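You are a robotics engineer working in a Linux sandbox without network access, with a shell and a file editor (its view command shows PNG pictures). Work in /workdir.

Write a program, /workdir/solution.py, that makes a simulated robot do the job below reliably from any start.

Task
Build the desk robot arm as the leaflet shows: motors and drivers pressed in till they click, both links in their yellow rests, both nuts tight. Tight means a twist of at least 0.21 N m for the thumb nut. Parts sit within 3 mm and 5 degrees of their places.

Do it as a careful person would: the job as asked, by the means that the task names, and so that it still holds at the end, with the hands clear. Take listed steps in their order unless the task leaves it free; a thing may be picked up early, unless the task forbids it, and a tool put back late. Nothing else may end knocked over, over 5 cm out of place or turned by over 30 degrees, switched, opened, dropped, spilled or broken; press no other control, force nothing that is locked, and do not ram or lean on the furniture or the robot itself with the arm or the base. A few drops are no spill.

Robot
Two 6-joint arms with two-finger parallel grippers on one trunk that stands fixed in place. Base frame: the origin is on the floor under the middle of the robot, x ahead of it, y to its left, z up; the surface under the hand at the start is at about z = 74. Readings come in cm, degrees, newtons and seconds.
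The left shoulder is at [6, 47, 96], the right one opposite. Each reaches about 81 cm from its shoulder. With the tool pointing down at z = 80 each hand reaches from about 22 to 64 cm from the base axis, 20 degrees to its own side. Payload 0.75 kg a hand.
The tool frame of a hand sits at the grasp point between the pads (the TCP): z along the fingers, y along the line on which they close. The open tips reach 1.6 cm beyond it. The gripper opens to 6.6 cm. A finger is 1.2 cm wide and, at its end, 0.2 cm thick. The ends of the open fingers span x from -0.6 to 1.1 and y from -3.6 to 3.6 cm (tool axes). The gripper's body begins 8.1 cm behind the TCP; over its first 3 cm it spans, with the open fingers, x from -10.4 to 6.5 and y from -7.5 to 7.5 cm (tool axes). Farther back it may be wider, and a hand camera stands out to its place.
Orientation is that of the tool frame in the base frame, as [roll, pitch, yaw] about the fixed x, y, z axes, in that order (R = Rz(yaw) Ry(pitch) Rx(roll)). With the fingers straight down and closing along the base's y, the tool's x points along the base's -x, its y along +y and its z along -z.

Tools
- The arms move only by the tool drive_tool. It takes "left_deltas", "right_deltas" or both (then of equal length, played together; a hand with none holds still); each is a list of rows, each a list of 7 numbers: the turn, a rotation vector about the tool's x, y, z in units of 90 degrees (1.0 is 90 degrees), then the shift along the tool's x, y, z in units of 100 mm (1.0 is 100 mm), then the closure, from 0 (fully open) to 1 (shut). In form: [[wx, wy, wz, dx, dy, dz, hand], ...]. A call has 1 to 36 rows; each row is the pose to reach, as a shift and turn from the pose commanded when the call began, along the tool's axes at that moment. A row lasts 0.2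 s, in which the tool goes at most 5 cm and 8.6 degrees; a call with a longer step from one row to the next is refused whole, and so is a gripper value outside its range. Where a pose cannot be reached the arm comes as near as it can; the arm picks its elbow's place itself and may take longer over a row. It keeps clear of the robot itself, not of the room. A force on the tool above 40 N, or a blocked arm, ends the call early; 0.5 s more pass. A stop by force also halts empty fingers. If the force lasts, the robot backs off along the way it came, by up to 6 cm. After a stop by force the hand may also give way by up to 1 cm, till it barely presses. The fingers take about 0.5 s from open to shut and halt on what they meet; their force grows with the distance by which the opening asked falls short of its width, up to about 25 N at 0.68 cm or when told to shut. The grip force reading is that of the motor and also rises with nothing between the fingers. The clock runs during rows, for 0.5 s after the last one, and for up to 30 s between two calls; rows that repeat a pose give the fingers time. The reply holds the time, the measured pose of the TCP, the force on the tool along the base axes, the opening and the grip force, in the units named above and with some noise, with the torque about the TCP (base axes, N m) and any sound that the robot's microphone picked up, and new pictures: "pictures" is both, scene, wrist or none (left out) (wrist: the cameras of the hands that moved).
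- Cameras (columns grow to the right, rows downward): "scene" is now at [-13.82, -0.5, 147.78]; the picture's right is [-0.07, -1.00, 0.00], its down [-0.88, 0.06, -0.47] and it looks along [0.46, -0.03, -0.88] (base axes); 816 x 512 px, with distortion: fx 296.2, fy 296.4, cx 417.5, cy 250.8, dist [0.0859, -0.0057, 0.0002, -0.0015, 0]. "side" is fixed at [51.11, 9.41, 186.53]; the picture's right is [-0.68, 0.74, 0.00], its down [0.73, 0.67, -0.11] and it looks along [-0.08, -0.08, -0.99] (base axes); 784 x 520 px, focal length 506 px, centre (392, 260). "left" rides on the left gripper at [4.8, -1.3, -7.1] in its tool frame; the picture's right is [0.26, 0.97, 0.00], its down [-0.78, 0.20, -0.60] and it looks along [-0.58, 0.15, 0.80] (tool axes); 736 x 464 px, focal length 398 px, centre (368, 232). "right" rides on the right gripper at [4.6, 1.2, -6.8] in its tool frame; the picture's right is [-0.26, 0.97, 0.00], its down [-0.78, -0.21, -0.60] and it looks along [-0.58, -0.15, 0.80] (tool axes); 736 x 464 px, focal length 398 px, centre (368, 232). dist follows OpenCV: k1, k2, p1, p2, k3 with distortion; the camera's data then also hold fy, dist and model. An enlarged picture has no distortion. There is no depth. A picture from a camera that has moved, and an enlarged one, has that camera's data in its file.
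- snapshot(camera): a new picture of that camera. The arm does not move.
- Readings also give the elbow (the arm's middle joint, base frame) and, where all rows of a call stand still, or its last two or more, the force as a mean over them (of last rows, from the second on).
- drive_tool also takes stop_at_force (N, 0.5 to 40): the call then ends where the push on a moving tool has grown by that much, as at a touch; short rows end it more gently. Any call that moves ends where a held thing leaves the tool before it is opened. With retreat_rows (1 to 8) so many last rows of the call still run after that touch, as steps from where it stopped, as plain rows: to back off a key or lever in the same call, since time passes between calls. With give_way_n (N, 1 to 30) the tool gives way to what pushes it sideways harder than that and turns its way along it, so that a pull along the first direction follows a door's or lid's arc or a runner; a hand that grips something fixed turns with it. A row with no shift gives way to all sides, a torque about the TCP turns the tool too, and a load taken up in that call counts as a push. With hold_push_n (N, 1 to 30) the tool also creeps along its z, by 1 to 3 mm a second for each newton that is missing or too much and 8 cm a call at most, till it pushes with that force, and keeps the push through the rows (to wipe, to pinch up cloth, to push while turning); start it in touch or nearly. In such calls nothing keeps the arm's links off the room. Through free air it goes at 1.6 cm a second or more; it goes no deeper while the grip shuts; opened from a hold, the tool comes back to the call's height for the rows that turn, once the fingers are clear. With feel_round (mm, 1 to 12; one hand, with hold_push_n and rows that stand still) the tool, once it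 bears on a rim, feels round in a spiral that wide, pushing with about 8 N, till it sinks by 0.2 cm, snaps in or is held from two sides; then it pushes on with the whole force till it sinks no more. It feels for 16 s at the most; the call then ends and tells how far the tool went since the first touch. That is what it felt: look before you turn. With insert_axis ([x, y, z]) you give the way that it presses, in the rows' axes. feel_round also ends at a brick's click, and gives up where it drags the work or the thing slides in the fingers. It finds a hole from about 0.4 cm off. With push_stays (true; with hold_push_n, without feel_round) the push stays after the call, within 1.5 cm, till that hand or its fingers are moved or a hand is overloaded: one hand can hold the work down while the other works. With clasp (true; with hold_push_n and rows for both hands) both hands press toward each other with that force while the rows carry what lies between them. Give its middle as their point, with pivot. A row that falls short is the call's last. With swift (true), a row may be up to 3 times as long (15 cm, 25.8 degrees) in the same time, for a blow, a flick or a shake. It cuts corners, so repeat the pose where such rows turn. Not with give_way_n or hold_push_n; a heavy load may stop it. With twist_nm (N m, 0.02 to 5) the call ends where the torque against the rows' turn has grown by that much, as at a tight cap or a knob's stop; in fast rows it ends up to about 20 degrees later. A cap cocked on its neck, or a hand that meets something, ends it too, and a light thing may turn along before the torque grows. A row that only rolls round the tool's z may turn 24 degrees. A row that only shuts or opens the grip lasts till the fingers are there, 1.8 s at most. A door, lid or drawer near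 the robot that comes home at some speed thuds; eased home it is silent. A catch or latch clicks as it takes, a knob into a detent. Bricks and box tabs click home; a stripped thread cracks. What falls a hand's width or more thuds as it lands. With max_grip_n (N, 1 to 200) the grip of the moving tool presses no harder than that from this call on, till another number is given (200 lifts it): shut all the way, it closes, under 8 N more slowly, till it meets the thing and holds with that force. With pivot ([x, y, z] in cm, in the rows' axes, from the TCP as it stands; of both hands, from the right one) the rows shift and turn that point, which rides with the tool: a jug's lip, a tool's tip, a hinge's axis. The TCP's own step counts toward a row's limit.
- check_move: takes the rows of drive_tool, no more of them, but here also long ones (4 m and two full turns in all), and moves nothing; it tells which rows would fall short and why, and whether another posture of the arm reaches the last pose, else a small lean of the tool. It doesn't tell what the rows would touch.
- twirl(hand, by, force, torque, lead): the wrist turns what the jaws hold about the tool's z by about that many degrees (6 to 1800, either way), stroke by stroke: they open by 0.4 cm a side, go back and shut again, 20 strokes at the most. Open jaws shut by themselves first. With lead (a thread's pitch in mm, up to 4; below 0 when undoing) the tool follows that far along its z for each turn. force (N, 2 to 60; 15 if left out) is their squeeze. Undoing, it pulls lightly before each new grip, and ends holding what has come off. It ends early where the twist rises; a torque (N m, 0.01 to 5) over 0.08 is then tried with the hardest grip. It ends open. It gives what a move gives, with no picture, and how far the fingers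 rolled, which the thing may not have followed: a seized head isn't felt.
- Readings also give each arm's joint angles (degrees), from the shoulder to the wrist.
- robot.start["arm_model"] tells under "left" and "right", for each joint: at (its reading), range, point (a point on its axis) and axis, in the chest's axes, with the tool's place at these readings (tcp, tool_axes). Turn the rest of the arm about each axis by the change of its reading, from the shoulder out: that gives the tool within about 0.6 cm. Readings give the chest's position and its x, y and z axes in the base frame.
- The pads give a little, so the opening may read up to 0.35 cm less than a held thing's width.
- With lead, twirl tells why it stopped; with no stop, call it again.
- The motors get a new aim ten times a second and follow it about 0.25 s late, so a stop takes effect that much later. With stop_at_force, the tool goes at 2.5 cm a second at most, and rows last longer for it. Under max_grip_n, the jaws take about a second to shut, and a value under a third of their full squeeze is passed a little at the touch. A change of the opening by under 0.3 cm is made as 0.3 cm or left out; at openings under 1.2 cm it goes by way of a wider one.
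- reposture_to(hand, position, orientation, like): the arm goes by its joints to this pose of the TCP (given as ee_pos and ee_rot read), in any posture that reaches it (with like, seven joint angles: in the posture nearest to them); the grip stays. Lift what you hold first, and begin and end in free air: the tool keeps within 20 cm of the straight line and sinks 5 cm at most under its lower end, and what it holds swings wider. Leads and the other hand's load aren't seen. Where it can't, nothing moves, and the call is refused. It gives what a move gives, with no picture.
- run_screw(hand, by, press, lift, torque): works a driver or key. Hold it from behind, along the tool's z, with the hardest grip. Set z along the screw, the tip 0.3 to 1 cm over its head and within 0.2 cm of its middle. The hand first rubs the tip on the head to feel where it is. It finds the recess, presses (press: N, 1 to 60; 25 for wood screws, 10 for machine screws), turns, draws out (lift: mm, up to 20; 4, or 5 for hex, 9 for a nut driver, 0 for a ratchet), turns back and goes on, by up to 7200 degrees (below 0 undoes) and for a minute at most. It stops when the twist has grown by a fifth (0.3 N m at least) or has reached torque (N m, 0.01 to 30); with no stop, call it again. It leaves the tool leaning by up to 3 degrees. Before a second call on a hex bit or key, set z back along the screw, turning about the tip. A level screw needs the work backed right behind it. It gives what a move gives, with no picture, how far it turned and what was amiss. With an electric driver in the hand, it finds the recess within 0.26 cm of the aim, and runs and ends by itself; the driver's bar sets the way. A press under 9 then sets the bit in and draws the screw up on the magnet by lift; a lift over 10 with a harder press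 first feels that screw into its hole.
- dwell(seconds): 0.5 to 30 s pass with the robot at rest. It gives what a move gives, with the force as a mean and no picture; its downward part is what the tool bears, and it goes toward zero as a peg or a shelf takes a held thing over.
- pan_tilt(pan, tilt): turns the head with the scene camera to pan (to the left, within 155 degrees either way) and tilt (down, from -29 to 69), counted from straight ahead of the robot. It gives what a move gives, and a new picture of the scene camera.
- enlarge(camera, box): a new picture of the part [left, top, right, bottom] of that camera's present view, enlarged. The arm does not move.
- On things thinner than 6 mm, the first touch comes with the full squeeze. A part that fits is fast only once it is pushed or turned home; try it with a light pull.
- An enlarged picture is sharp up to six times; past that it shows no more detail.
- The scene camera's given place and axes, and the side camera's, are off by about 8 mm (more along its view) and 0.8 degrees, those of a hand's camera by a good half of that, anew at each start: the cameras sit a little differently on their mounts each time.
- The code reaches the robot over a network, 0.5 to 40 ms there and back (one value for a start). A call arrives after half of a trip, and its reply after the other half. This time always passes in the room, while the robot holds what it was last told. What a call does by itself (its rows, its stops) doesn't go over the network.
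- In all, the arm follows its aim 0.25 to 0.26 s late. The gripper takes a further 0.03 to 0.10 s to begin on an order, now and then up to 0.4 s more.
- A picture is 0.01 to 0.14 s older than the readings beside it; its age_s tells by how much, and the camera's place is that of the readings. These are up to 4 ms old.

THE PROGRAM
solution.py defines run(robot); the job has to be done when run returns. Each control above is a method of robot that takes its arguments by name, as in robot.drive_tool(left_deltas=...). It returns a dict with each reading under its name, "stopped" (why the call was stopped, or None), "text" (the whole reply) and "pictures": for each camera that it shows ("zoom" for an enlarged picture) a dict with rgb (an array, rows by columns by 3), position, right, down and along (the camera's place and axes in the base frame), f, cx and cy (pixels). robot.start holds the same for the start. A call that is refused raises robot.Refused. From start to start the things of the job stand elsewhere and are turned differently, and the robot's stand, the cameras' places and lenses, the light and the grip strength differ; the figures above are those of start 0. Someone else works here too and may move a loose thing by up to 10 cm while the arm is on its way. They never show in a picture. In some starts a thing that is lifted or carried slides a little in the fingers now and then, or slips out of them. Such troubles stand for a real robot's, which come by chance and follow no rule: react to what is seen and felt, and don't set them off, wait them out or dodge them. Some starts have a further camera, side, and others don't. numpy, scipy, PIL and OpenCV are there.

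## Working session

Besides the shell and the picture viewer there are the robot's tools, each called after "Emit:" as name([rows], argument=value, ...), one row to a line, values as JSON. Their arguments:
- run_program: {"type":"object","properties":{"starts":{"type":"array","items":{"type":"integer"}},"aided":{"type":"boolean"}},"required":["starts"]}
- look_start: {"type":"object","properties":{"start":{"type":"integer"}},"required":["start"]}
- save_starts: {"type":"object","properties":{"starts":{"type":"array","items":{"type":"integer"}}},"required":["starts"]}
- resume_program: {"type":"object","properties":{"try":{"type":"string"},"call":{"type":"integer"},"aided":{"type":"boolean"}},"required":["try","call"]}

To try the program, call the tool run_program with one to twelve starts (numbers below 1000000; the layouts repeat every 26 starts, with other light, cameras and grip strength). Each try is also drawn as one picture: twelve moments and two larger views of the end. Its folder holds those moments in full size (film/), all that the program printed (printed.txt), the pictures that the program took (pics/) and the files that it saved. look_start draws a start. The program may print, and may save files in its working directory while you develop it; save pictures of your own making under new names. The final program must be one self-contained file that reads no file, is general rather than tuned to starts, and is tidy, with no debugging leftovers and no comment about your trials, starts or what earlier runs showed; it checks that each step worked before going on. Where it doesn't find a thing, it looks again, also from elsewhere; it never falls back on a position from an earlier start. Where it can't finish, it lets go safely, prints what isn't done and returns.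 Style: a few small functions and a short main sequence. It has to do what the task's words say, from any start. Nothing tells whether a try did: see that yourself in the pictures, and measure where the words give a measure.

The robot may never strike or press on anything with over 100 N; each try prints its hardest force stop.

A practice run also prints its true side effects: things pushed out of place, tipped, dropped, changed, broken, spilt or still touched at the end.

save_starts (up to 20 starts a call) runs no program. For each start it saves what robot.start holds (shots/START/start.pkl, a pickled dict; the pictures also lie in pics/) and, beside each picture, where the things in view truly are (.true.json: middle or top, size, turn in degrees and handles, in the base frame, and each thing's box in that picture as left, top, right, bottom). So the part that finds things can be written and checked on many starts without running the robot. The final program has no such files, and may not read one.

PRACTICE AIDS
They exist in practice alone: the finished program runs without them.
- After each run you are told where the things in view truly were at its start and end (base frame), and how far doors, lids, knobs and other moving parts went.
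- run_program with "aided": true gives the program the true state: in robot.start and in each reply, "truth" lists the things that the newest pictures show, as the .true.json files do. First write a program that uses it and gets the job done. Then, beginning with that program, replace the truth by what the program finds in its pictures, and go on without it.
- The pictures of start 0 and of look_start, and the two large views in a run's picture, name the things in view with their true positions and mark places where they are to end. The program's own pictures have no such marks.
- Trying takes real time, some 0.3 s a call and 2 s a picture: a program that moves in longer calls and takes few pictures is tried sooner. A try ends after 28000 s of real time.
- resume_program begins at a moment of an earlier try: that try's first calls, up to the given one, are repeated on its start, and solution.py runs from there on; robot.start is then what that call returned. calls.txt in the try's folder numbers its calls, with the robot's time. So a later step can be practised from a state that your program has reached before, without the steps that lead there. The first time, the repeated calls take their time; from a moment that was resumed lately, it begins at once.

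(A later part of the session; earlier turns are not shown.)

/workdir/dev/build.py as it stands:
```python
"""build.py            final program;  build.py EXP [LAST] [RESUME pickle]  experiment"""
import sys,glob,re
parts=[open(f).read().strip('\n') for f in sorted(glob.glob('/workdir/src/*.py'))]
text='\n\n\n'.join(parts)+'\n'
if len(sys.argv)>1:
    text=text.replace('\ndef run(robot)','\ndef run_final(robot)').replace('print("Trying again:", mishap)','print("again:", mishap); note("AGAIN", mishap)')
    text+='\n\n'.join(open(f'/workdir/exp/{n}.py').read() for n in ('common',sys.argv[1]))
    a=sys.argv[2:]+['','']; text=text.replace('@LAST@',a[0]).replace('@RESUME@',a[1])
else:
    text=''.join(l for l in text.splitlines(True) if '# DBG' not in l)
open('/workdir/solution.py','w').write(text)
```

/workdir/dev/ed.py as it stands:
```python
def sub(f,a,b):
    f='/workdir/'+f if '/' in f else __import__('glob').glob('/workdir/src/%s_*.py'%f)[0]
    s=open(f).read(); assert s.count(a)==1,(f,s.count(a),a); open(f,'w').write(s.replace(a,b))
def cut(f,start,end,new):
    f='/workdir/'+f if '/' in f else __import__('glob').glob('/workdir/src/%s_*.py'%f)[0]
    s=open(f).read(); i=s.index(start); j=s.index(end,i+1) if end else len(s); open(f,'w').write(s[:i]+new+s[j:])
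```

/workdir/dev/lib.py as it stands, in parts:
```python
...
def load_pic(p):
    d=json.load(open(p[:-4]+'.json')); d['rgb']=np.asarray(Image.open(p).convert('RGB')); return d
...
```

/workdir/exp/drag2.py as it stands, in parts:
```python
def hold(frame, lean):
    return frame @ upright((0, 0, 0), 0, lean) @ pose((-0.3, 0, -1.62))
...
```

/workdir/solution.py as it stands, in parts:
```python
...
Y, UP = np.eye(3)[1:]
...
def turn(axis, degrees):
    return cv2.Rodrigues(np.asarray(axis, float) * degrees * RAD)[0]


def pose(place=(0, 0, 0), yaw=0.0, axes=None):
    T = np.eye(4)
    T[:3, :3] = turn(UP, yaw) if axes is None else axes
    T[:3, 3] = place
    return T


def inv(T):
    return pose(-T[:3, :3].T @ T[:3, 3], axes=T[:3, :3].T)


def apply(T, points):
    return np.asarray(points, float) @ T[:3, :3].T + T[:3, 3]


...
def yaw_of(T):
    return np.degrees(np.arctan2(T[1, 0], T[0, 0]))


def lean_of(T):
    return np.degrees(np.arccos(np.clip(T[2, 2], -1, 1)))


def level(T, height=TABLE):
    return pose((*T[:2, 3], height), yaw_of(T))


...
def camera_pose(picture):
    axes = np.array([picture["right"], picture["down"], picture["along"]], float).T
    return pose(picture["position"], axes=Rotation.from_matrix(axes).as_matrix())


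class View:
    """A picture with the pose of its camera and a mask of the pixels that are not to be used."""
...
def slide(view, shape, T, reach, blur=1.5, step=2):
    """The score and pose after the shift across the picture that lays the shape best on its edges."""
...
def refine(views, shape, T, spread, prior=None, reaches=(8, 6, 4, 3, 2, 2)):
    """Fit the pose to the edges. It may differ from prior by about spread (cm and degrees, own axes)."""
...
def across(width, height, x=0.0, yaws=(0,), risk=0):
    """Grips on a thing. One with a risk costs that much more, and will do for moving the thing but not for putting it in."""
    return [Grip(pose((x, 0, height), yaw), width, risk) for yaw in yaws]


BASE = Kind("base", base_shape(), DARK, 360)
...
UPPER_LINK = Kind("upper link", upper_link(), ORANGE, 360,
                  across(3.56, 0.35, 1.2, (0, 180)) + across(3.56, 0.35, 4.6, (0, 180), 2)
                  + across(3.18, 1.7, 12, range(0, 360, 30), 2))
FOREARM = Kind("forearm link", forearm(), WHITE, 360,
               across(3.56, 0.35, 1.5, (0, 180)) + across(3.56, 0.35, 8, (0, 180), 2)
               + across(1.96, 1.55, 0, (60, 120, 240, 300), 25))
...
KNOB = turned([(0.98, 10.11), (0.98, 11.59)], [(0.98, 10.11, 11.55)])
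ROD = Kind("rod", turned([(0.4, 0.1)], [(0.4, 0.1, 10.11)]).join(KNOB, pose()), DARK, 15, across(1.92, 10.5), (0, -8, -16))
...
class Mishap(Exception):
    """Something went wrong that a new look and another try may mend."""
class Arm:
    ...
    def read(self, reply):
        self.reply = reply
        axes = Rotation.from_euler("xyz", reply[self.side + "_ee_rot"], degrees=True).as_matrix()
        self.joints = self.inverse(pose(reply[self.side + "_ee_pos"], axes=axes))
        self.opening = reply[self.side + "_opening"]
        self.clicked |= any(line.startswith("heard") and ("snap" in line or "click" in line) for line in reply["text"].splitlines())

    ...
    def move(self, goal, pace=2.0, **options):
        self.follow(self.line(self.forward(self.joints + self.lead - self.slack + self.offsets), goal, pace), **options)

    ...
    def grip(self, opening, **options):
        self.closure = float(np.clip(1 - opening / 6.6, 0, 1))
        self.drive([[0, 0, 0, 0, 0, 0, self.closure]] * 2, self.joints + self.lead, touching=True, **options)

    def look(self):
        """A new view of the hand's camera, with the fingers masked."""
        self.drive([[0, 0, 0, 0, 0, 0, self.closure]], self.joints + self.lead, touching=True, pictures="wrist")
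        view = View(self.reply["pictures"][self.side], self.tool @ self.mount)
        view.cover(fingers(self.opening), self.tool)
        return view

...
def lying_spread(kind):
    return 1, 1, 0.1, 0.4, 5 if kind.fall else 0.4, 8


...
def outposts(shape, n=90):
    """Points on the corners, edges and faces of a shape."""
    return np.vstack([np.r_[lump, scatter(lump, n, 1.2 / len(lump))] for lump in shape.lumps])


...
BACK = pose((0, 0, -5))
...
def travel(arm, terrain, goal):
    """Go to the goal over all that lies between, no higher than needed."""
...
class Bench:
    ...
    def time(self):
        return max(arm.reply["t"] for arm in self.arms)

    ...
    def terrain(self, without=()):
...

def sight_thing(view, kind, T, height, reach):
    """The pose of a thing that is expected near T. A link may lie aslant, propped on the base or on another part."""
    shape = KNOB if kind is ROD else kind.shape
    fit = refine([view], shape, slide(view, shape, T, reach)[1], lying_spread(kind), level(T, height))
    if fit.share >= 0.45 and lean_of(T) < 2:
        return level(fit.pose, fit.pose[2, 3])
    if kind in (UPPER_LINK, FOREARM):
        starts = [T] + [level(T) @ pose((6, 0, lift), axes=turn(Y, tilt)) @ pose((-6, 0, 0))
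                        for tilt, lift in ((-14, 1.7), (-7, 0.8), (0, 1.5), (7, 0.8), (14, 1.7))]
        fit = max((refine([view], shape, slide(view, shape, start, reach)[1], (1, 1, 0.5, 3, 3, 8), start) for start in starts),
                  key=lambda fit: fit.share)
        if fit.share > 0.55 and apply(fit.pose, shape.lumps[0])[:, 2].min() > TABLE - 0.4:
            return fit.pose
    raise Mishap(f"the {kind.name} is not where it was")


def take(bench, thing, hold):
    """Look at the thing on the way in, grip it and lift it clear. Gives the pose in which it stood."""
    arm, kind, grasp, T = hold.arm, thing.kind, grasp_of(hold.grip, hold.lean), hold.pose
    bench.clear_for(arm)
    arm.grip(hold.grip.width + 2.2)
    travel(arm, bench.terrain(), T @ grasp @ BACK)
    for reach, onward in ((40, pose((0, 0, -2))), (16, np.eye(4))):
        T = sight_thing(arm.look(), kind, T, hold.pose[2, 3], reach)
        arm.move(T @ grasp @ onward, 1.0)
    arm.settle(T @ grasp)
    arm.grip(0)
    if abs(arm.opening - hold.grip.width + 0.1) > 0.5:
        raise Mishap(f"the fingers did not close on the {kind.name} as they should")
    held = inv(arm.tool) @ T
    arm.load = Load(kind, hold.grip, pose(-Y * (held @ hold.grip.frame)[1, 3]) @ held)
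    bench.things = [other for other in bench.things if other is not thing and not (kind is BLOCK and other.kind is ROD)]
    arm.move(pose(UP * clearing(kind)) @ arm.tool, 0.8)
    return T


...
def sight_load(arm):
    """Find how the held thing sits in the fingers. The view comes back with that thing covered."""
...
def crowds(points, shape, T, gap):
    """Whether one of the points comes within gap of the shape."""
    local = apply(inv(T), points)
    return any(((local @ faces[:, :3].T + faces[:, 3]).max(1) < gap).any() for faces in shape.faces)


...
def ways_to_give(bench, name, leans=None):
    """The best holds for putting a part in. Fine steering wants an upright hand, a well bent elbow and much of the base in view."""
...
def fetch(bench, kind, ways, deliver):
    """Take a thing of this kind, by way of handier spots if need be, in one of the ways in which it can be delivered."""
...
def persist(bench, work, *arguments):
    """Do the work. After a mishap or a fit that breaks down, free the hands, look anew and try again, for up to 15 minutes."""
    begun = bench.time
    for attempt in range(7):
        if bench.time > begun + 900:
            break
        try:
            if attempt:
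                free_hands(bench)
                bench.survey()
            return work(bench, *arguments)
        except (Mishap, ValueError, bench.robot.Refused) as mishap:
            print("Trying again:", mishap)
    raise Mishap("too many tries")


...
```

View /tmp/m2.png

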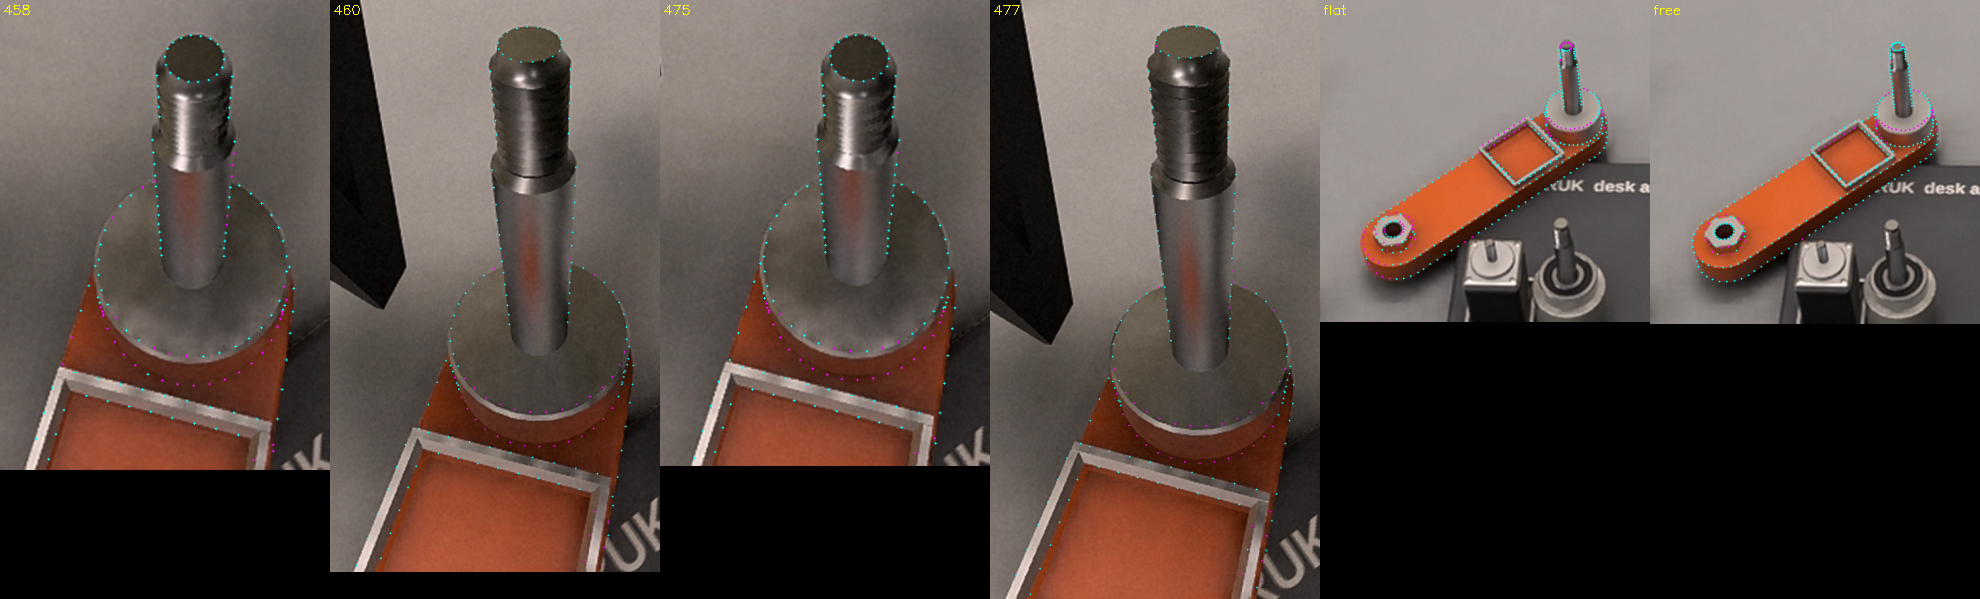

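```bash
cd /workdir; cat > /tmp/e.py <<'E'
exec(open('/workdir/dev/ed.py').read())
cut('i','def sight_thing(','def take(','''def propped(bench, T):
    """Poses of a link on the base's plate, wholly or with one end, that look to the head much like T on the table."""
    ray = bench.eye[:3, 3] - T[:3, 3]
    return [pose(ray * lift / ray[2]) @ level(T) @ pose((6, 0, 0), axes=turn(Y, tilt)) @ pose((-6, 0, 0))
            for tilt, lift in ((0, 1.2), (0, 1.7), (5, 1.7), (-5, 1.7), (7, 0.9), (-7, 0.9), (13, 1.7), (-13, 1.7))]


def sight_thing(bench, view, kind, T, height, reach):
    """The pose of a thing that is expected near T."""
    shape = KNOB if kind is ROD else kind.shape
    fit = refine([view], shape, slide(view, shape, T, reach)[1], lying_spread(kind), level(T, height))
    found = [(fit.share, level(fit.pose, fit.pose[2, 3]))]
    if kind in (UPPER_LINK, FOREARM) and crowds(apply(T, outposts(shape)), BASE.shape, bench.base, 1):
        for start in [T] + propped(bench, T):
            fit = refine([view], shape, slide(view, shape, start, reach)[1], (1, 1, 1, 5, 5, 8), start, (14, 10, 8, 6, 4, 3, 2, 2))
            found.append((fit.share - 0.1, fit.pose))
    share, T = max(found, key=lambda option: option[0])
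    if share < 0.45:
        raise Mishap(f"the {kind.name} is not where it was")
    return T


''')
sub('i','T = sight_thing(arm.look(),','T = sight_thing(bench, arm.look(),')
E
python3 /tmp/e.py && python3 dev/build.py && cp solution.py /tmp/solution_038.py
cat > /tmp/t.py <<'E'
exec(open('/workdir/dev/lib.py').read())
class B: base=pose((36.9,-2,74),-95); eye=pose((-13.8,-.5,147.8))
S=UPPER_LINK.shape
for d in ((0,0),(.3,.3),(-.3,.2)):
  for a,b in ((458,460),(475,477)):
    T=pose((46.38+1.2+d[0],7.28+.15+d[1],74.45),-55)@pose((-12,0,0)); t=time.time()
    try:
        for n,reach in ((a,40),(b,16)):
            p=load_pic(f'runs/037_start544/pics/{n}_left.png'); c=camera_pose(p); c[2,3]-=.45; v=View(p,c)
            T=sight_thing(B,v,UPPER_LINK,level(T) if reach==40 else T,74,reach); print(n,apply(T,[(0,0,0),(12,0,0)]).ravel(),'%.1f'%lean_of(T))
    except Mishap as e: print(n,e)
print(time.time()-t)
E
OMP_NUM_THREADS=1 timeout 100 python3 /tmp/t.py
python3 - <<'E'
import json
key=lambda n: round(sum(json.load(open(f'/workdir/runs/037_start{n}/pics/000_scene.json'))['position']),2)
scen={key(520):(-18.1,1.1,40),key(523):(-13.3,5.8,30),key(545):(-13.5,5.5,55)}
print(scen,[key(n) for n in (521,544)])
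text=open('/tmp/solution_038.py').read().replace('\ndef run(robot)','\ndef run_final(robot)')
text+='''

import time, calendar
END = calendar.timegm((2026, 12, 24, 19, 57, 0))
SCEN = %r
class Enough(BaseException): pass
class Spy:
    def __init__(s, robot): s.r = robot; s.start = robot.start; s.Refused = robot.Refused
    def __getattr__(s, name):
        def call(**k):
            if time.time() > END or time.monotonic() - T0 > 38 * 60: raise Enough
            return getattr(s.r, name)(**k)
        return call
def run(robot):
    global take, build_on, sight_thing, T0
    if "truth" not in robot.start:
        return run_final(robot)
    T0 = time.monotonic()
    take0, build0, sight0 = take, build_on, sight_thing
    todo = [v for k, v in SCEN.items() if abs(k - sum(robot.start["pictures"]["scene"]["position"])) < 0.015]
    print("scenario", todo)
    def take(bench, thing, hold):
        if "link" in thing.kind.name:
            print("  take", round(bench.time), thing.kind.name, hold.arm.side, "lean", hold.lean, "grip", hold.grip.frame[0, 3], round(yaw_of(hold.grip.frame)), hold.pose[:3, 3].round(1), round(yaw_of(hold.pose)))
        try: return take0(bench, thing, hold)
        finally:
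            if "link" in thing.kind.name: print("    opening", hold.arm.opening)
    def sight_thing(bench, view, kind, T, height, reach):
        T = sight0(bench, view, kind, T, height, reach)
        if "link" in kind.name: print("    seen", T[:3, 3].round(2), "lean", round(lean_of(T), 1))
        return T
    def build_on(bench, name):
        if name == "upper link" and todo:
            def deliver(hold):
                x, y, yaw = todo.pop(); arm = hold.arm; T = bench.base @ pose((x, y, 1.5), yaw)
                travel(arm, bench.terrain(), pose(UP * 1.5) @ T @ inv(arm.load.pose)); sight_load(arm)
                arm.move(pose(0.15 * UP) @ T @ inv(arm.load.pose), 0.5, touching=True)
                arm.load = None; arm.grip(6.0); arm.move(arm.tool @ BACK, 1.2, touching=True)
                raise Mishap("TEST: link laid on the plate")
            fetch(bench, UPPER_LINK, lambda: ways_to_give(bench, name), deliver)
        build0(bench, name); print("built", name, round(bench.time))
    try: run_final(Spy(robot))
    except Enough: print("TEST: stopped by the clock")
''' % scen
open('/workdir/solution.py','w').write(text); compile(text,'s','exec')
E
python3 -c "import time,calendar; print(calendar.timegm((2026,12,24,19,57,0))-time.time())"
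```

```text
458 [39.5  17.14 75.59 46.39  7.32 75.46] 0.8
460 [39.47 17.04 75.59 46.39  7.24 75.48] 0.6
475 [39.47 17.13 75.63 46.37  7.31 75.49] 0.7
477 [39.49 17.08 75.58 46.38  7.25 75.48] 0.6
458 [39.51 17.15 75.59 46.39  7.32 75.46] 0.8
460 [39.47 17.04 75.59 46.39  7.24 75.48] 0.6
475 [39.48 17.13 75.63 46.37  7.31 75.49] 0.7
477 [39.49 17.08 75.58 46.38  7.25 75.48] 0.6
458 [39.5  17.14 75.59 46.39  7.32 75.46] 0.8
460 [39.47 17.04 75.59 46.39  7.24 75.48] 0.6
475 [39.48 17.13 75.63 46.37  7.31 75.49] 0.7
477 [39.49 17.08 75.58 46.38  7.25 75.48] 0.6
0.45226454734802246
{134.2: (-18.1, 1.1, 40), 137.89: (-13.3, 5.8, 30), 139.88: (-13.5, 5.5, 55)} [138.99, 137.02]
2406.139867067337
```

Emit:
run_program(starts=[521,544,547,520,523,545], aided=true)

```text
start 521: the program ran to its end; ended at 1733 s after 1263 calls; force stops 0; side effects: arm pinion1 is still touched; picture: runs/038_start521/film.png
truly, at the start (base frame, cm): arm base middle [57.1, 1.3, 78.7], turned 102.0 degrees; upper arm link middle [66.1, 32.6, 78.0], turned 18.0 degrees; forearm link middle [46.0, -42.9, 75.0], turned 95.0 degrees; ball bearing middle [32.0, 11.4, 74.4], turned -22.0 degrees; large gear middle [36.6, 23.0, 74.9], turned 56.0 degrees; small gear middle [51.2, 22.0, 74.8], turned 180.0 degrees; ball bearing middle [75.4, -43.8, 74.4], turned 66.0 degrees; large gear middle [64.3, -35.4, 74.9], turned 14.0 degrees; small gear middle [34.8, 0.3, 74.8], turned 84.0 degrees; suction cup middle [43.5, -5.9, 75.2], turned -152.0 degrees; guide bush middle [45.4, -25.0, 75.2], turned 40.0 degrees; lift rod middle [56.0, -37.9, 80.2], turned -74.0 degrees; tall motor middle [66.9, 41.5, 77.1], turned 89.0 degrees; short motor middle [55.5, -25.8, 76.4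], turned 89.0 degrees; thumb nut middle [40.3, 13.4, 74.8], turned 89.0 degrees; motor driver middle [50.4, 28.9, 75.2], turned 126.0 degrees
truly, at the end (base frame, cm): arm base middle [37.1, -11.5, 78.7], turned 87.0 degrees; upper arm link middle [37.0, -14.9, 82.9], turned 117.0 degrees; forearm link middle [37.2, -4.8, 83.5], turned 57.0 degrees; ball bearing middle [39.7, -20.2, 78.4], turned -47.0 degrees; large gear middle [39.7, -20.2, 81.2], turned 1.0 degrees; small gear middle [39.6, -23.8, 81.2], turned 125.0 degrees; ball bearing middle [34.2, -9.5, 82.0], turned 142.0 degrees; large gear middle [64.3, -35.4, 74.9], turned 14.0 degrees; small gear middle [35.7, -12.8, 86.2], turned -168.0 degrees; suction cup middle [40.1, -0.3, 76.6], turned 99.0 degrees; guide bush middle [35.0, -39.3, 75.2], turned 33.0 degrees; lift rod middle [56.0, -37.9, 80.2], turned -74.0 degrees; tall motor middle [39.5, -23.8, 78.6], turned 88.0 degrees; short motor middle [35.9, -12.8, 82.8], turned -153.0 degrees; thumb nut middle [44.4, 23.9, 74.8], turned 112.0 degrees; motor driver middle [41.9, -7.8, 76.8], turned -92.0 degrees
scenario []
built cup 456
built first driver 535
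built second driver 608
built shoulder bearing 654
built tall motor 726
  take 726 upper link left lean 46 grip 12.0 -60 [60.6 31.  74. ] 19
    seen [61.15 30.66 74.19] lean 0.0
    seen [61.27 30.32 74.17] lean 0.0
    opening 0.44
Trying again: the fingers did not close on the upper link as they should
  take 753 upper link left lean 16 grip 1.2 0 [63.  30.5 74. ] 17
    seen [63.08 30.63 74.29] lean 0.0
    seen [63.09 30.66 74.26] lean 0.0
    opening 3.55
  take 792 upper link right lean 16 grip 12.0 150 [51.1  9.  74. ] -90
    seen [51.11  8.93 73.99] lean 0.0
    seen [51.14  8.95 73.95] lean 0.0
    opening 3.1
  take 834 upper link right lean 0 grip 1.2 180 [ 62.2 -48.   74. ] -150
    seen [ 62.14 -48.04  73.99] lean 0.0
    seen [ 62.13 -48.06  73.99] lean 0.0
    opening 3.55
Trying again: the upper link does not go in
  take 1030 upper link right lean 8 grip 1.2 180 [ 60.8 -48.   73.9] -150
    seen [ 60.95 -48.27  74.01] lean 0.0
    seen [ 60.97 -48.29  73.98] lean 0.0
    opening 3.55
built upper link 1116
built shoulder small gear 1198
built shoulder large gear 1344
built shoulder nut 1514
built elbow bearing 1589
built short motor 1631
  take 1631 forearm link right lean 0 grip 1.5 0 [ 47.5 -47.9  73.9] 96
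    seen [ 47.56 -48.04  74.  ] lean 0.0
    seen [ 47.58 -48.06  73.98] lean 0.0
    opening 3.53
built forearm link 1681
TEST: stopped by the clock

start 544: the program ran to its end; ended at 1474 s after 1122 calls; force stops 0; side effects: arm nut1 is still touched; picture: runs/038_start544/film.png
truly, at the start (base frame, cm): arm base middle [54.7, 2.9, 78.7], turned -79.0 degrees; upper arm link middle [64.1, 41.8, 78.0], turned -123.0 degrees; forearm link middle [76.0, -26.3, 75.0], turned 67.0 degrees; ball bearing middle [51.3, 40.6, 74.4], turned 104.0 degrees; large gear middle [33.7, 34.0, 74.9], turned -91.0 degrees; small gear middle [47.1, 35.0, 74.8], turned -117.0 degrees; ball bearing middle [40.8, -3.8, 74.4], turned 6.0 degrees; large gear middle [38.5, -32.0, 74.9], turned -118.0 degrees; small gear middle [48.5, -22.9, 74.8], turned -106.0 degrees; suction cup middle [38.4, 7.1, 75.2], turned 135.0 degrees; guide bush middle [50.4, 25.3, 75.2], turned -95.0 degrees; lift rod middle [60.1, -32.2, 80.2], turned -71.0 degrees; tall motor middle [60.5, 26.2, 77.1], turned 36.0 degrees; short motor middle [66.2, -40.0, 76.4], turned -87.0 degrees; thumb nut middle [35.4, 22.0, 74.8], turned 97.0 degrees; motor driver middle [33.5, -12.2, 75.2], turned -96.0 degrees
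truly, at the end (base frame, cm): arm base middle [37.2, -1.7, 78.7], turned -92.0 degrees; upper arm link middle [37.3, 1.6, 82.9], turned -62.0 degrees; forearm link middle [37.2, -8.4, 83.5], turned -123.0 degrees; ball bearing middle [34.5, 6.9, 78.4], turned 61.0 degrees; large gear middle [34.5, 6.9, 81.2], turned -124.0 degrees; small gear middle [34.7, 10.6, 81.2], turned -131.0 degrees; ball bearing middle [40.2, -3.7, 82.0], turned 23.0 degrees; large gear middle [40.2, -3.7, 84.7], turned -58.0 degrees; small gear middle [38.4, -0.5, 84.7], turned -116.0 degrees; suction cup middle [34.2, -13.1, 76.6], turned 117.0 degrees; guide bush middle [50.4, 25.3, 75.2], turned -95.0 degrees; lift rod middle [59.8, -48.1, 80.2], turned -90.0 degrees; tall motor middle [34.7, 10.6, 78.6], turned -2.0 degrees; short motor middle [38.4, -0.5, 82.8], turned -152.0 degrees; thumb nut middle [34.5, 6.9, 82.9], turned -125.0 degrees; motor driver middle [32.4, -5.5, 76.8], turned -92.0 degrees
scenario []
built cup 348
built first driver 385
built second driver 424
built shoulder bearing 483
built tall motor 520
  take 520 upper link left lean -8 grip 1.2 0 [67.1 46.5 73.9] -123
    seen [67.34 46.73 73.73] lean 0.0
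    seen [67.34 46.72 73.74] lean 0.0
    opening 3.56
built upper link 612
built shoulder small gear 646
built shoulder large gear 742
built shoulder nut 918
built elbow bearing 975
built short motor 1055
  take 1080 forearm link right lean 40 grip 0.0 -60 [ 73.4 -31.3  74. ] 67
    seen [ 73.75 -31.29  73.86] lean 0.0
    seen [ 73.79 -31.29  73.82] lean 0.0
    opening 2.02
  take 1113 forearm link right lean 0 grip 1.5 180 [ 47.8 -47.5  74. ] 89
    seen [ 47.77 -47.68  73.91] lean 0.0
    seen [ 47.77 -47.67  73.9 ] lean 0.0
    opening 3.53
built forearm link 1177
built elbow small gear 1214
built elbow large gear 1303
Trying again: the nut slipped out of the fingers
TEST: stopped by the clock

start 547: the program ran to its end; ended at 1723 s after 1298 calls; force stops 0; side effects: arm gear1 is still touched; picture: runs/038_start547/film.png
truly, at the start (base frame, cm): arm base middle [57.1, 1.3, 78.7], turned 102.0 degrees; upper arm link middle [66.1, 32.6, 78.0], turned 18.0 degrees; forearm link middle [46.0, -42.9, 75.0], turned 95.0 degrees; ball bearing middle [32.0, 11.4, 74.4], turned -22.0 degrees; large gear middle [36.6, 23.0, 74.9], turned 56.0 degrees; small gear middle [51.2, 22.0, 74.8], turned 180.0 degrees; ball bearing middle [75.3, -43.8, 74.4], turned 66.0 degrees; large gear middle [64.3, -35.4, 74.9], turned 14.0 degrees; small gear middle [34.8, 0.2, 74.8], turned 84.0 degrees; suction cup middle [43.5, -5.9, 75.2], turned -152.0 degrees; guide bush middle [45.4, -25.0, 75.2], turned 40.0 degrees; lift rod middle [56.0, -37.9, 80.2], turned -74.0 degrees; tall motor middle [67.0, 41.5, 77.1], turned 89.0 degrees; short motor middle [55.5, -25.9, 76.4], turned 89.0 degrees; thumb nut middle [40.3, 13.4, 74.8], turned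 89.0 degrees; motor driver middle [50.4, 28.8, 75.2], turned 126.0 degrees
truly, at the end (base frame, cm): arm base middle [37.3, -11.4, 78.7], turned 88.0 degrees; upper arm link middle [37.2, -14.7, 82.9], turned 118.0 degrees; forearm link middle [37.3, -4.8, 83.5], turned 58.0 degrees; ball bearing middle [40.1, -20.0, 78.4], turned -37.0 degrees; large gear middle [40.1, -20.0, 81.2], turned -2.0 degrees; small gear middle [39.9, -23.7, 81.2], turned 133.0 degrees; ball bearing middle [34.4, -9.5, 82.0], turned 130.0 degrees; large gear middle [34.3, -9.4, 85.4], turned 114.0 degrees; small gear middle [36.1, -12.7, 84.7], turned -162.0 degrees; suction cup middle [40.2, -0.1, 76.6], turned 23.0 degrees; guide bush middle [35.0, -39.3, 75.2], turned 32.0 degrees; lift rod middle [56.0, -37.9, 80.2], turned -74.0 degrees; tall motor middle [40.0, -23.7, 78.6], turned -2.0 degrees; short motor middle [36.1, -12.7, 82.8], turned -152.0 degrees; thumb nut middle [44.6, 23.9, 74.8], turned 112.0 degrees; motor driver middle [41.9, -12.8, 76.8], turned 88.0 degrees
scenario []
Trying again: the nut slipped out of the fingers
built cup 486
built first driver 557
Trying again: the fingers did not close on the driver as they should
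built second driver 661
built shoulder bearing 705
built tall motor 778
  take 778 upper link left lean 28 grip 12.0 -60 [60.8 30.9 74. ] 19
    seen [60.95 30.84 74.14] lean 0.0
    seen [60.94 30.92 74.16] lean 0.0
    opening 0.0
Trying again: the fingers did not close on the upper link as they should
  take 807 upper link left lean 8 grip 1.2 0 [62.4 33.1 73.9] 0
    seen [62.43 33.41 74.25] lean 0.0
    seen [62.43 33.4  74.32] lean 0.0
    opening 3.55
  take 842 upper link right lean 22 grip 12.0 90 [48.3  8.1 74. ] -60
    seen [48.29  7.97 73.96] lean 0.0
    seen [48.31  7.97 73.98] lean 0.0
    opening 3.67
Trying again: the fingers did not close on the upper link as they should
  take 872 upper link right lean -24 grip 12.0 -90 [47.2  7.3 73.9] -53
    seen [47.23  7.32 73.83] lean 0.0
    seen [47.3   7.26 73.9 ] lean 0.0
    opening 3.72
Trying again: the fingers did not close on the upper link as they should
  take 911 upper link right lean 28 grip 12.0 90 [47.5  7.  73.9] -52
    seen [47.58  6.97 73.96] lean 0.0
    seen [47.58  6.94 73.99] lean 0.0
    opening 3.72
Trying again: the fingers did not close on the upper link as they should
  take 938 upper link right lean 28 grip 12.0 90 [47.8  6.9 73.9] -52
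    seen [47.84  6.88 73.99] lean 0.0
    seen [47.83  6.87 73.97] lean 0.0
    opening 3.67
Trying again: the fingers did not close on the upper link as they should
  take 965 upper link right lean 28 grip 12.0 60 [47.3  6.  73.9] -48
    seen [47.4   6.09 74.  ] lean 0.0
    seen [47.44  6.06 73.91] lean 0.0
    opening 3.1
Trying again: the upper link slipped out of the fingers
  take 998 upper link right lean 16 grip 1.2 0 [ 52.4 -10.5  74. ] -10
    seen [ 52.56 -10.59  73.97] lean 0.0
    seen [ 52.53 -10.57  73.96] lean 0.0
    opening 3.55
built upper link 1057
built shoulder small gear 1129
built shoulder large gear 1229
built shoulder nut 1396
built elbow bearing 1465
built short motor 1541
  take 1541 forearm link right lean 0 grip 1.5 0 [ 47.4 -48.   74. ] 96
    seen [ 47.48 -48.04  73.97] lean 0.0
    seen [ 47.49 -48.07  73.97] lean 0.0
    opening 3.55
built forearm link 1587
built elbow small gear 1652
TEST: stopped by the clock

start 520: the program ran to its end; ended at 1537 s after 1179 calls; force stops 0; side effects: arm bush is still touched; picture: runs/038_start520/film.png
truly, at the start (base frame, cm): arm base middle [50.3, 0.5, 78.7], turned -94.0 degrees; upper arm link middle [67.9, 28.3, 78.0], turned 121.0 degrees; forearm link middle [33.8, -33.0, 75.0], turned -104.0 degrees; ball bearing middle [53.4, 43.4, 74.4], turned -86.0 degrees; large gear middle [33.7, 29.6, 74.9], turned 90.0 degrees; small gear middle [36.8, 8.9, 74.8], turned -77.0 degrees; ball bearing middle [56.8, -22.4, 74.4], turned 69.0 degrees; large gear middle [44.3, -27.6, 74.9], turned -169.0 degrees; small gear middle [32.1, -5.5, 74.8], turned -11.0 degrees; suction cup middle [32.8, 14.7, 75.2], turned 9.0 degrees; guide bush middle [38.6, -14.8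, 75.2], turned -81.0 degrees; lift rod middle [59.9, -34.0, 80.2], turned -90.0 degrees; tall motor middle [53.2, 19.0, 77.1], turned 177.0 degrees; short motor middle [51.3, -23.8, 76.4], turned 125.0 degrees; thumb nut middle [66.4, 39.4, 74.8], turned 83.0 degrees; motor driver middle [29.7, 1.6, 75.2], turned -31.0 degrees
truly, at the end (base frame, cm): arm base middle [37.3, -1.7, 78.7], turned -90.0 degrees; upper arm link middle [37.3, 1.6, 82.9], turned -60.0 degrees; forearm link middle [37.5, -8.4, 83.5], turned -119.0 degrees; ball bearing middle [34.3, 6.8, 78.4], turned -149.0 degrees; large gear middle [34.3, 6.8, 81.2], turned 60.0 degrees; small gear middle [34.3, 10.4, 81.2], turned -45.0 degrees; ball bearing middle [40.2, -3.6, 82.0], turned 90.0 degrees; large gear middle [40.2, -3.5, 84.7], turned -120.0 degrees; small gear middle [38.4, -0.4, 84.7], turned 43.0 degrees; suction cup middle [34.9, -13.1, 76.6], turned 61.0 degrees; guide bush middle [34.8, -13.1, 83.6], turned -92.0 degrees; lift rod middle [59.9, -34.0, 80.2], turned -90.0 degrees; tall motor middle [34.3, 10.4, 78.6], turned 90.0 degrees; short motor middle [38.4, -0.4, 82.8], turned -151.0 degrees; thumb nut middle [34.3, 6.8, 82.9], turned -26.0 degrees; motor driver middle [32.7, -5.7, 76.8], turned -90.0 degrees
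scenario [(-18.1, 1.1, 40)]
built cup 400
built first driver 431
built second driver 476
built shoulder bearing 525
built tall motor 563
  take 563 upper link left lean 8 grip 12.0 -150 [70.3 22.9 73.9] 121
    seen [70.61 22.98 73.89] lean 0.0
    seen [70.58 22.98 73.9 ] lean 0.0
    opening 3.09
  take 592 upper link left lean 0 grip 1.2 0 [54.1 21.  74. ] 90
    seen [53.95 21.03 73.92] lean 0.0
    seen [53.94 21.02 73.91] lean 0.0
    opening 3.55
Trying again: TEST: link laid on the plate
  take 627 upper link left lean 0 grip 12.0 0 [38.8 16.5 74.1] -50
    seen [37.79 16.23 75.35] lean 0.3
    seen [37.82 16.34 75.48] lean 0.6
    opening 3.12
  take 665 upper link left lean 0 grip 1.2 0 [43.  29.9 74. ] -30
    seen [43.13 30.01 73.92] lean 0.0
    seen [43.14 30.03 73.92] lean 0.0
    opening 3.55
built upper link 723
built shoulder small gear 784
built shoulder large gear 820
Trying again: the nut slipped out of the fingers
built shoulder nut 1034
built elbow bearing 1082
Trying again: the short motor does not go in
built short motor 1198
  take 1198 forearm link right lean 0 grip 1.5 180 [ 34.5 -27.6  74. ] -104
    seen [ 34.55 -27.67  74.04] lean 0.0
    seen [ 34.54 -27.67  74.02] lean 0.0
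    opening 3.54
built forearm link 1240
built elbow small gear 1284
built elbow large gear 1340
built elbow nut 1508
TEST: stopped by the clock

start 523: the program ran to its end; ended at 1486 s after 1105 calls; force stops 1, the hardest at 40 N; side effects: none; picture: runs/038_start523/film.png
truly, at the start (base frame, cm): arm base middle [52.8, 2.5, 78.7], turned -84.0 degrees; upper arm link middle [36.5, 43.1, 78.0], turned -66.0 degrees; forearm link middle [63.4, -28.1, 75.0], turned -166.0 degrees; ball bearing middle [65.6, 26.4, 74.4], turned 88.0 degrees; large gear middle [35.7, 26.2, 74.9], turned -125.0 degrees; small gear middle [49.6, 35.0, 74.8], turned 32.0 degrees; ball bearing middle [39.4, -13.4, 74.4], turned -50.0 degrees; large gear middle [37.8, -45.8, 74.9], turned -63.0 degrees; small gear middle [47.8, -17.2, 74.8], turned 141.0 degrees; suction cup middle [31.2, -12.9, 75.2], turned 106.0 degrees; guide bush middle [44.3, 23.4, 75.2], turned 105.0 degrees; lift rod middle [48.3, -30.8, 80.2], turned -116.0 degrees; tall motor middle [45.6, 40.9, 77.1], turned 139.0 degrees; short motor middle [40.7, -3.1, 76.4], turned 82.0 degrees; thumb nut middle [51.3, 28.5, 74.8], turned 140.0 degrees; motor driver middle [64.6, 4.1, 75.2], turned 44.0 degrees
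truly, at the end (base frame, cm): arm base middle [36.5, -1.9, 78.7], turned -92.0 degrees; upper arm link middle [36.6, 1.4, 82.9], turned -62.0 degrees; forearm link middle [36.5, -8.5, 83.5], turned -121.0 degrees; ball bearing middle [33.8, 6.7, 78.4], turned 46.0 degrees; large gear middle [33.7, 6.7, 81.2], turned -122.0 degrees; small gear middle [33.9, 10.4, 81.2], turned 15.0 degrees; ball bearing middle [39.4, -3.9, 82.0], turned -35.0 degrees; large gear middle [39.4, -3.9, 84.7], turned -1.0 degrees; small gear middle [37.7, -0.6, 84.7], turned 162.0 degrees; suction cup middle [33.7, -13.1, 76.6], turned 116.0 degrees; guide bush middle [44.3, 23.4, 75.2], turned 105.0 degrees; lift rod middle [48.3, -30.8, 80.2], turned -116.0 degrees; tall motor middle [33.9, 10.4, 78.6], turned 88.0 degrees; short motor middle [37.7, -0.7, 82.8], turned -62.0 degrees; thumb nut middle [33.8, 6.7, 82.9], turned -50.0 degrees; motor driver middle [31.8, -5.7, 76.8], turned -91.0 degrees
scenario [(-13.3, 5.8, 30)]
built cup 433
built first driver 474
built second driver 535
built shoulder bearing 592
built tall motor 627
  take 627 upper link left lean 0 grip 1.2 0 [33.6 48.6 73.9] -65
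    seen [33.68 48.67 74.03] lean 0.0
    seen [33.71 48.72 74.03] lean 0.0
    opening 3.54
Trying again: TEST: link laid on the plate
  take 654 upper link left lean 16 grip 12.0 0 [44.2 12.2 74. ] -69
    opening 5.34
Trying again: the upper link is not where it was
  take 677 upper link left lean 16 grip 12.0 30 [43.9 12.  74. ] -67
    seen [43.49 12.01 75.02] lean 10.8
    seen [43.5  12.03 75.06] lean 12.0
    opening 3.12
  take 715 upper link left lean 0 grip 1.2 0 [48.7 42.1 74. ] -30
    opening 5.73
Trying again: the upper link is not where it was
  take 722 upper link left lean 0 grip 1.2 0 [47.6 40.3 73.9] -22
    seen [47.84 40.5  74.05] lean 0.0
    seen [47.83 40.48 74.05] lean 0.0
    opening 3.57
built upper link 769
built shoulder small gear 805
built shoulder large gear 878
built shoulder nut 1045
built elbow bearing 1098
built short motor 1138
  take 1138 forearm link right lean 8 grip 8.0 180 [ 69.3 -25.9  74. ] -165
    seen [ 69.44 -26.16  73.98] lean 0.0
    seen [ 69.46 -26.14  74.01] lean 0.0
    opening 3.54
  take 1163 forearm link right lean 0 grip 1.5 180 [ 62.6 -51.   74. ] -180
    seen [ 62.63 -51.02  74.06] lean 0.0
    seen [ 62.61 -51.02  74.05] lean 0.0
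    opening 3.54
built forearm link 1207
built elbow small gear 1247
built elbow large gear 1287
built elbow nut 1464
TEST: stopped by the clock

start 545: the program ran to its end; ended at 1491 s after 1155 calls; force stops 0; side effects: arm nut1 is still touched; picture: runs/038_start545/film.png
truly, at the start (base frame, cm): arm base middle [46.8, -2.2, 78.7], turned -88.0 degrees; upper arm link middle [52.7, 36.5, 78.0], turned 152.0 degrees; forearm link middle [51.3, -23.3, 75.0], turned 180.0 degrees; ball bearing middle [59.1, 5.9, 74.4], turned -156.0 degrees; large gear middle [31.1, 4.7, 74.9], turned 174.0 degrees; small gear middle [33.3, 33.3, 74.8], turned -164.0 degrees; ball bearing middle [61.5, -41.4, 74.4], turned 166.0 degrees; large gear middle [32.0, -26.8, 74.9], turned -106.0 degrees; small gear middle [61.1, -16.9, 74.8], turned 114.0 degrees; suction cup middle [28.3, -5.7, 75.2], turned 130.0 degrees; guide bush middle [33.2, -16.6, 75.2], turned -72.0 degrees; lift rod middle [49.1, -44.0, 80.2], turned -80.0 degrees; tall motor middle [52.4, 26.5, 77.1], turned -30.0 degrees; short motor middle [59.9, -7.6, 76.4], turned -115.0 degrees; thumb nut middle [36.9, 22.1, 74.8], turned 51.0 degrees; motor driver middle [65.0, 19.4, 75.2], turned 23.0 degrees
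truly, at the end (base frame, cm): arm base middle [37.0, -2.4, 78.7], turned -89.0 degrees; upper arm link middle [36.9, 0.8, 82.9], turned -60.0 degrees; forearm link middle [37.2, -9.1, 83.5], turned -119.0 degrees; ball bearing middle [40.0, -4.3, 82.0], turned 157.0 degrees; large gear middle [33.8, 6.0, 81.2], turned -180.0 degrees; small gear middle [33.8, 9.7, 81.2], turned 166.0 degrees; ball bearing middle [33.9, 6.1, 78.4], turned 101.0 degrees; large gear middle [39.9, -4.3, 84.7], turned -64.0 degrees; small gear middle [38.1, -1.1, 84.7], turned 144.0 degrees; suction cup middle [34.6, -13.9, 76.6], turned 132.0 degrees; guide bush middle [37.4, -25.5, 75.2], turned -71.0 degrees; lift rod middle [49.1, -44.0, 80.2], turned -80.0 degrees; tall motor middle [33.8, 9.7, 78.6], turned -89.0 degrees; short motor middle [38.1, -1.2, 82.8], turned -59.0 degrees; thumb nut middle [33.9, 6.0, 82.9], turned -9.0 degrees; motor driver middle [32.4, -6.5, 76.8], turned -89.0 degrees
scenario [(-13.5, 5.5, 55)]
Trying again: the bush is not where it was
built cup 313
built first driver 355
built second driver 500
built shoulder bearing 572
built tall motor 620
  take 620 upper link left lean 0 grip 1.2 0 [57.6 34.  73.9] 152
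    seen [57.91 34.03 73.83] lean 0.0
    seen [57.88 34.04 73.79] lean 0.0
    opening 3.54
Trying again: the upper link slipped out of the fingers
  take 651 upper link left lean 0 grip 1.2 0 [52.2 25.9 73.9] 96
    seen [52.41 26.   73.83] lean 0.0
    seen [52.41 25.99 73.82] lean 0.0
    opening 3.54
built upper link 705
built shoulder small gear 739
built shoulder large gear 774
built shoulder nut 954
built elbow bearing 1042
Trying again: the short motor does not go in
built short motor 1222
  take 1222 forearm link right lean 0 grip 1.5 180 [ 56.9 -22.8  73.9] -180
    seen [ 57.06 -22.78  73.92] lean 0.0
    seen [ 57.07 -22.79  73.88] lean 0.0
    opening 3.54
built forearm link 1272
built elbow small gear 1312
built elbow large gear 1394
TEST: stopped by the clock
```

```bash
cd /workdir; cp /tmp/solution_038.py solution.py; cat > /tmp/e.py <<'E'
exec(open('/workdir/dev/ed.py').read())
sub('c','''+ across(3.18, 1.7, 12, range(0, 360, 30), 2))''','''+ across(3.18, 1.7, 12, (0, 30, 150, 180, 210, 330), 2) + across(3.18, 1.7, 12, (60, 120, 240, 300), 20))''')
sub('j','for attempt in range(7):','for attempt in range(10):')
E
python3 /tmp/e.py && python3 dev/build.py && cp solution.py /tmp/solution_039.py && diff /tmp/solution_038.py solution.py
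python3 - <<'E'
text=open('/tmp/solution_039.py').read().replace('\ndef run(robot)','\ndef run_final(robot)')
text+='''

import time
class Enough(BaseException): pass
class Spy:
    def __init__(s, robot): s.r = robot; s.start = robot.start; s.Refused = robot.Refused
    def __getattr__(s, name):
        def call(**k):
            if time.monotonic() - T0 > 14 * 60: raise Enough("stopped by the clock")
            return getattr(s.r, name)(**k)
        return call
def run(robot):
    global take, build_on, insert, T0
    if "truth" not in robot.start:
        return run_final(robot)
    T0 = time.monotonic()
    take0, build0 = take, build_on
    def take(bench, thing, hold):
        try: return take0(bench, thing, hold)
        finally:
            if "link" in thing.kind.name: print("  take", round(bench.time), thing.kind.name, hold.arm.side, "lean", hold.lean, "grip", hold.grip.frame[0, 3], round(yaw_of(hold.grip.frame)), "opening", hold.arm.opening)
    def insert(bench, name, hold):
        raise Enough("link held ready for its seat")
    def build_on(bench, name):
        build0(bench, "upper link")
    try: run_final(Spy(robot))
    except Enough as why: print("TEST:", why)
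'''
open('/workdir/solution.py','w').write(text); compile(text,'s','exec')
E
cat dev/t_sim.py | head -40; ls shots | tr '\n' ' '
```

```text
462c462
<                   + across(3.18, 1.7, 12, range(0, 360, 30), 2))
---
>                   + across(3.18, 1.7, 12, (0, 30, 150, 180, 210, 330), 2) + across(3.18, 1.7, 12, (60, 120, 240, 300), 20))
1699c1699
<     for attempt in range(7):
---
>     for attempt in range(10):
"""plan all steps offline on surveyed layouts"""
exec(open('/workdir/dev/lib.py').read())
KINDS = {k.name: k for k in SEARCH_ORDER + (LEAFLET,BLOCK,ROD)}
OUT=[]
def shift(bench,thing,first,second):
    OUT.append('[%s>%.0f,%.0f %s%d]'%(thing.kind.name[:7],*second.pose[:2,3],first.arm.side[0],first.lean)+('HEX' if first.grip.risk>9 else ''))
    had=bench.lying(ROD)
    bench.things=[o for o in bench.things if o is not thing and not (thing.kind is BLOCK and o.kind is ROD)]+[Thing(thing.kind,second.pose)]
    if thing.kind is BLOCK and had: bench.things.append(Thing(ROD,second.pose@pose(.4*UP)))
def drag(bench,path,team): bench.base=path[-1]; OUT.append('drag%d'%len(team))
def carry(bench,thing,first,deliver):
    bench.things=[o for o in bench.things if o is not thing]; deliver()
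def insert(bench,name,hold):
    tool=hold.pose@grasp_of(hold.grip,hold.lean); v=View(dict(rgb=np.zeros((464,736,3)),f=398,cx=368,cy=232),pose(UP*(STEPS[name].entry+1.3))@tool@hold.arm.mount)
    v.cover(fingers(hold.grip.width),pose(UP*(STEPS[name].entry+1.3))@tool); v.cover(STEPS[name].kind.shape,pose(UP*(STEPS[name].entry+1.3))@hold.pose); n=len(v.outline(bench.assembly(),bench.base)[0])
    st=STEPS[name]; bench.built[name]=bench.built.get(st.parent,np.eye(4))@st.seat
    OUT.append(('FORE:' if name=='forearm link' else '')+'%s%d/%d'%(hold.arm.side[0],hold.lean,hold.arm.inverse(pose(UP*STEPS[name].entry)@tool)[2])+'#%d'%n)
Bench.survey=lambda s,**k:None; Bench.park=lambda s,*a:None; Bench.look_around=lambda s,k:None
Arm.find_mount=lambda s,p:inv(s.tool)@camera_pose(p)
for s in map(int,sys.argv[1:]):
    OUT.clear(); t0=time.time(); S=pickle.load(open(sorted(glob.glob(f'/workdir/runs/*_start{s}/layout.pkl'))[-1],'rb'))
    B=Bench(Fake(s%26)); B.base=S['base']; B.table=S['table']; B.things=[Thing(KINDS[n],T) for n,T in S['loose']+S.get('fixed',[])]
    if not B.lying(SHORT_MOTOR):
        t=[t for f in glob.glob(f'shots/{s%26}/pics/*.true.json') for t in json.load(open(f))['things'] if t['name']=='short motor'][0]
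        B.things.append(Thing(SHORT_MOTOR,pose((*t['centre'][:2],74),t['yaw'])))
    try:
        draw_near(B)
        for name in STEPS: build_on(B,name)
        if B.block_back: put_block_back(B)
    except Mishap as m: OUT.append('FAIL '+str(m))
    print(s,' '.join(OUT),'%.0fs'%(time.time()-t0),flush=True)
0 1 10 11 12 13 14 15 16 17 18 19 2 20 21 22 23 24 25 3 4 5 6 7 8 9 
```

```bash
cd /workdir; python3 - <<'E'
exec(open('/workdir/dev/ed.py').read())
sub('c','across(3.18, 1.7, 12, (60, 120, 240, 300), 20)','across(3.18, 1.7, 12, (60, 90, 120, 240, 270, 300), 20)')
E
python3 dev/build.py && python3 -c "import solution; print('imports', callable(solution.run))"; diff /tmp/solution_038.py solution.py; grep -cE 'truth|TEST|DBG|open\(|Spy|note\(' solution.py
(OMP_NUM_THREADS=1 timeout 45 python3 dev/t_sim.py 131 134 | cut -c1-420) & (OMP_NUM_THREADS=1 timeout 45 python3 dev/t_sim.py 142 150 | cut -c1-420); wait
```

```text
imports True
462c462
<                   + across(3.18, 1.7, 12, range(0, 360, 30), 2))
---
>                   + across(3.18, 1.7, 12, (0, 30, 150, 180, 210, 330), 2) + across(3.18, 1.7, 12, (60, 90, 120, 240, 270, 300), 20))
1699c1699
<     for attempt in range(7):
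---
>     for attempt in range(10):
0
```

```bash
cd /workdir; (OMP_NUM_THREADS=1 timeout 110 python3 dev/t_sim.py 131 > /tmp/a.txt 2>&1) & (OMP_NUM_THREADS=1 timeout 110 python3 dev/t_sim.py 142 > /tmp/b.txt 2>&1); wait; cut -c1-600 /tmp/a.txt /tmp/b.txt; grep -c "def run(robot)" solution.py
```

```text
131 [bush>36,-39 r0] [cup>48,-30 r0] [nut>45,24 l0] [nut>39,-33 r0] [driver>33,30 l0] [small g>39,15 l0] drag2 [cup>42,9 r34] l-8/40#64 [driver>51,-3 l34] r16/84#215 [driver>39,9 l0] r22/77#82 r16/101#288 [tall mo>33,9 l16] r16/102#287 [upper l>51,-5 l-32]HEX r16/88#221 [small g>33,9 l0] r16/106#284 [large g>51,-3 l34] r16/101#335 r0/86#422 [bearing>54,-54 r40] r0/74#535 r0/82#399 FORE:r0/70#362 [small g>39,-33 r34] r0/79#738 [large g>57,-51 r46] r0/74#528 [nut>33,12 l0] [nut>48,-30 r22] r0/75#670 r8/46#208 r-8/34#654 48s
142 [cup>36,18 l0] [driver>33,-33 r0] [driver>39,-33 r0] [small g>45,24 l0] [small g>54,-33 r8] [bearing>48,-39 r0] drag2 l-8/41#63 r0/71#242 r8/66#89 r0/86#173 [tall mo>33,9 l0] r16/102#280 [upper l>33,9 l0] r16/89#232 r0/92#250 r0/86#378 r0/87#444 [bearing>51,-27 r34] r0/75#569 [short m>57,-36 r34] r0/82#396 FORE:r-16/49#409 [small g>33,9 l0] r16/95#584 [large g>51,-3 l34] r16/91#397 [nut>33,9 l22] [nut>51,-30 r16] r0/75#704 l8/43#219 r-16/40#816 44s
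1
```

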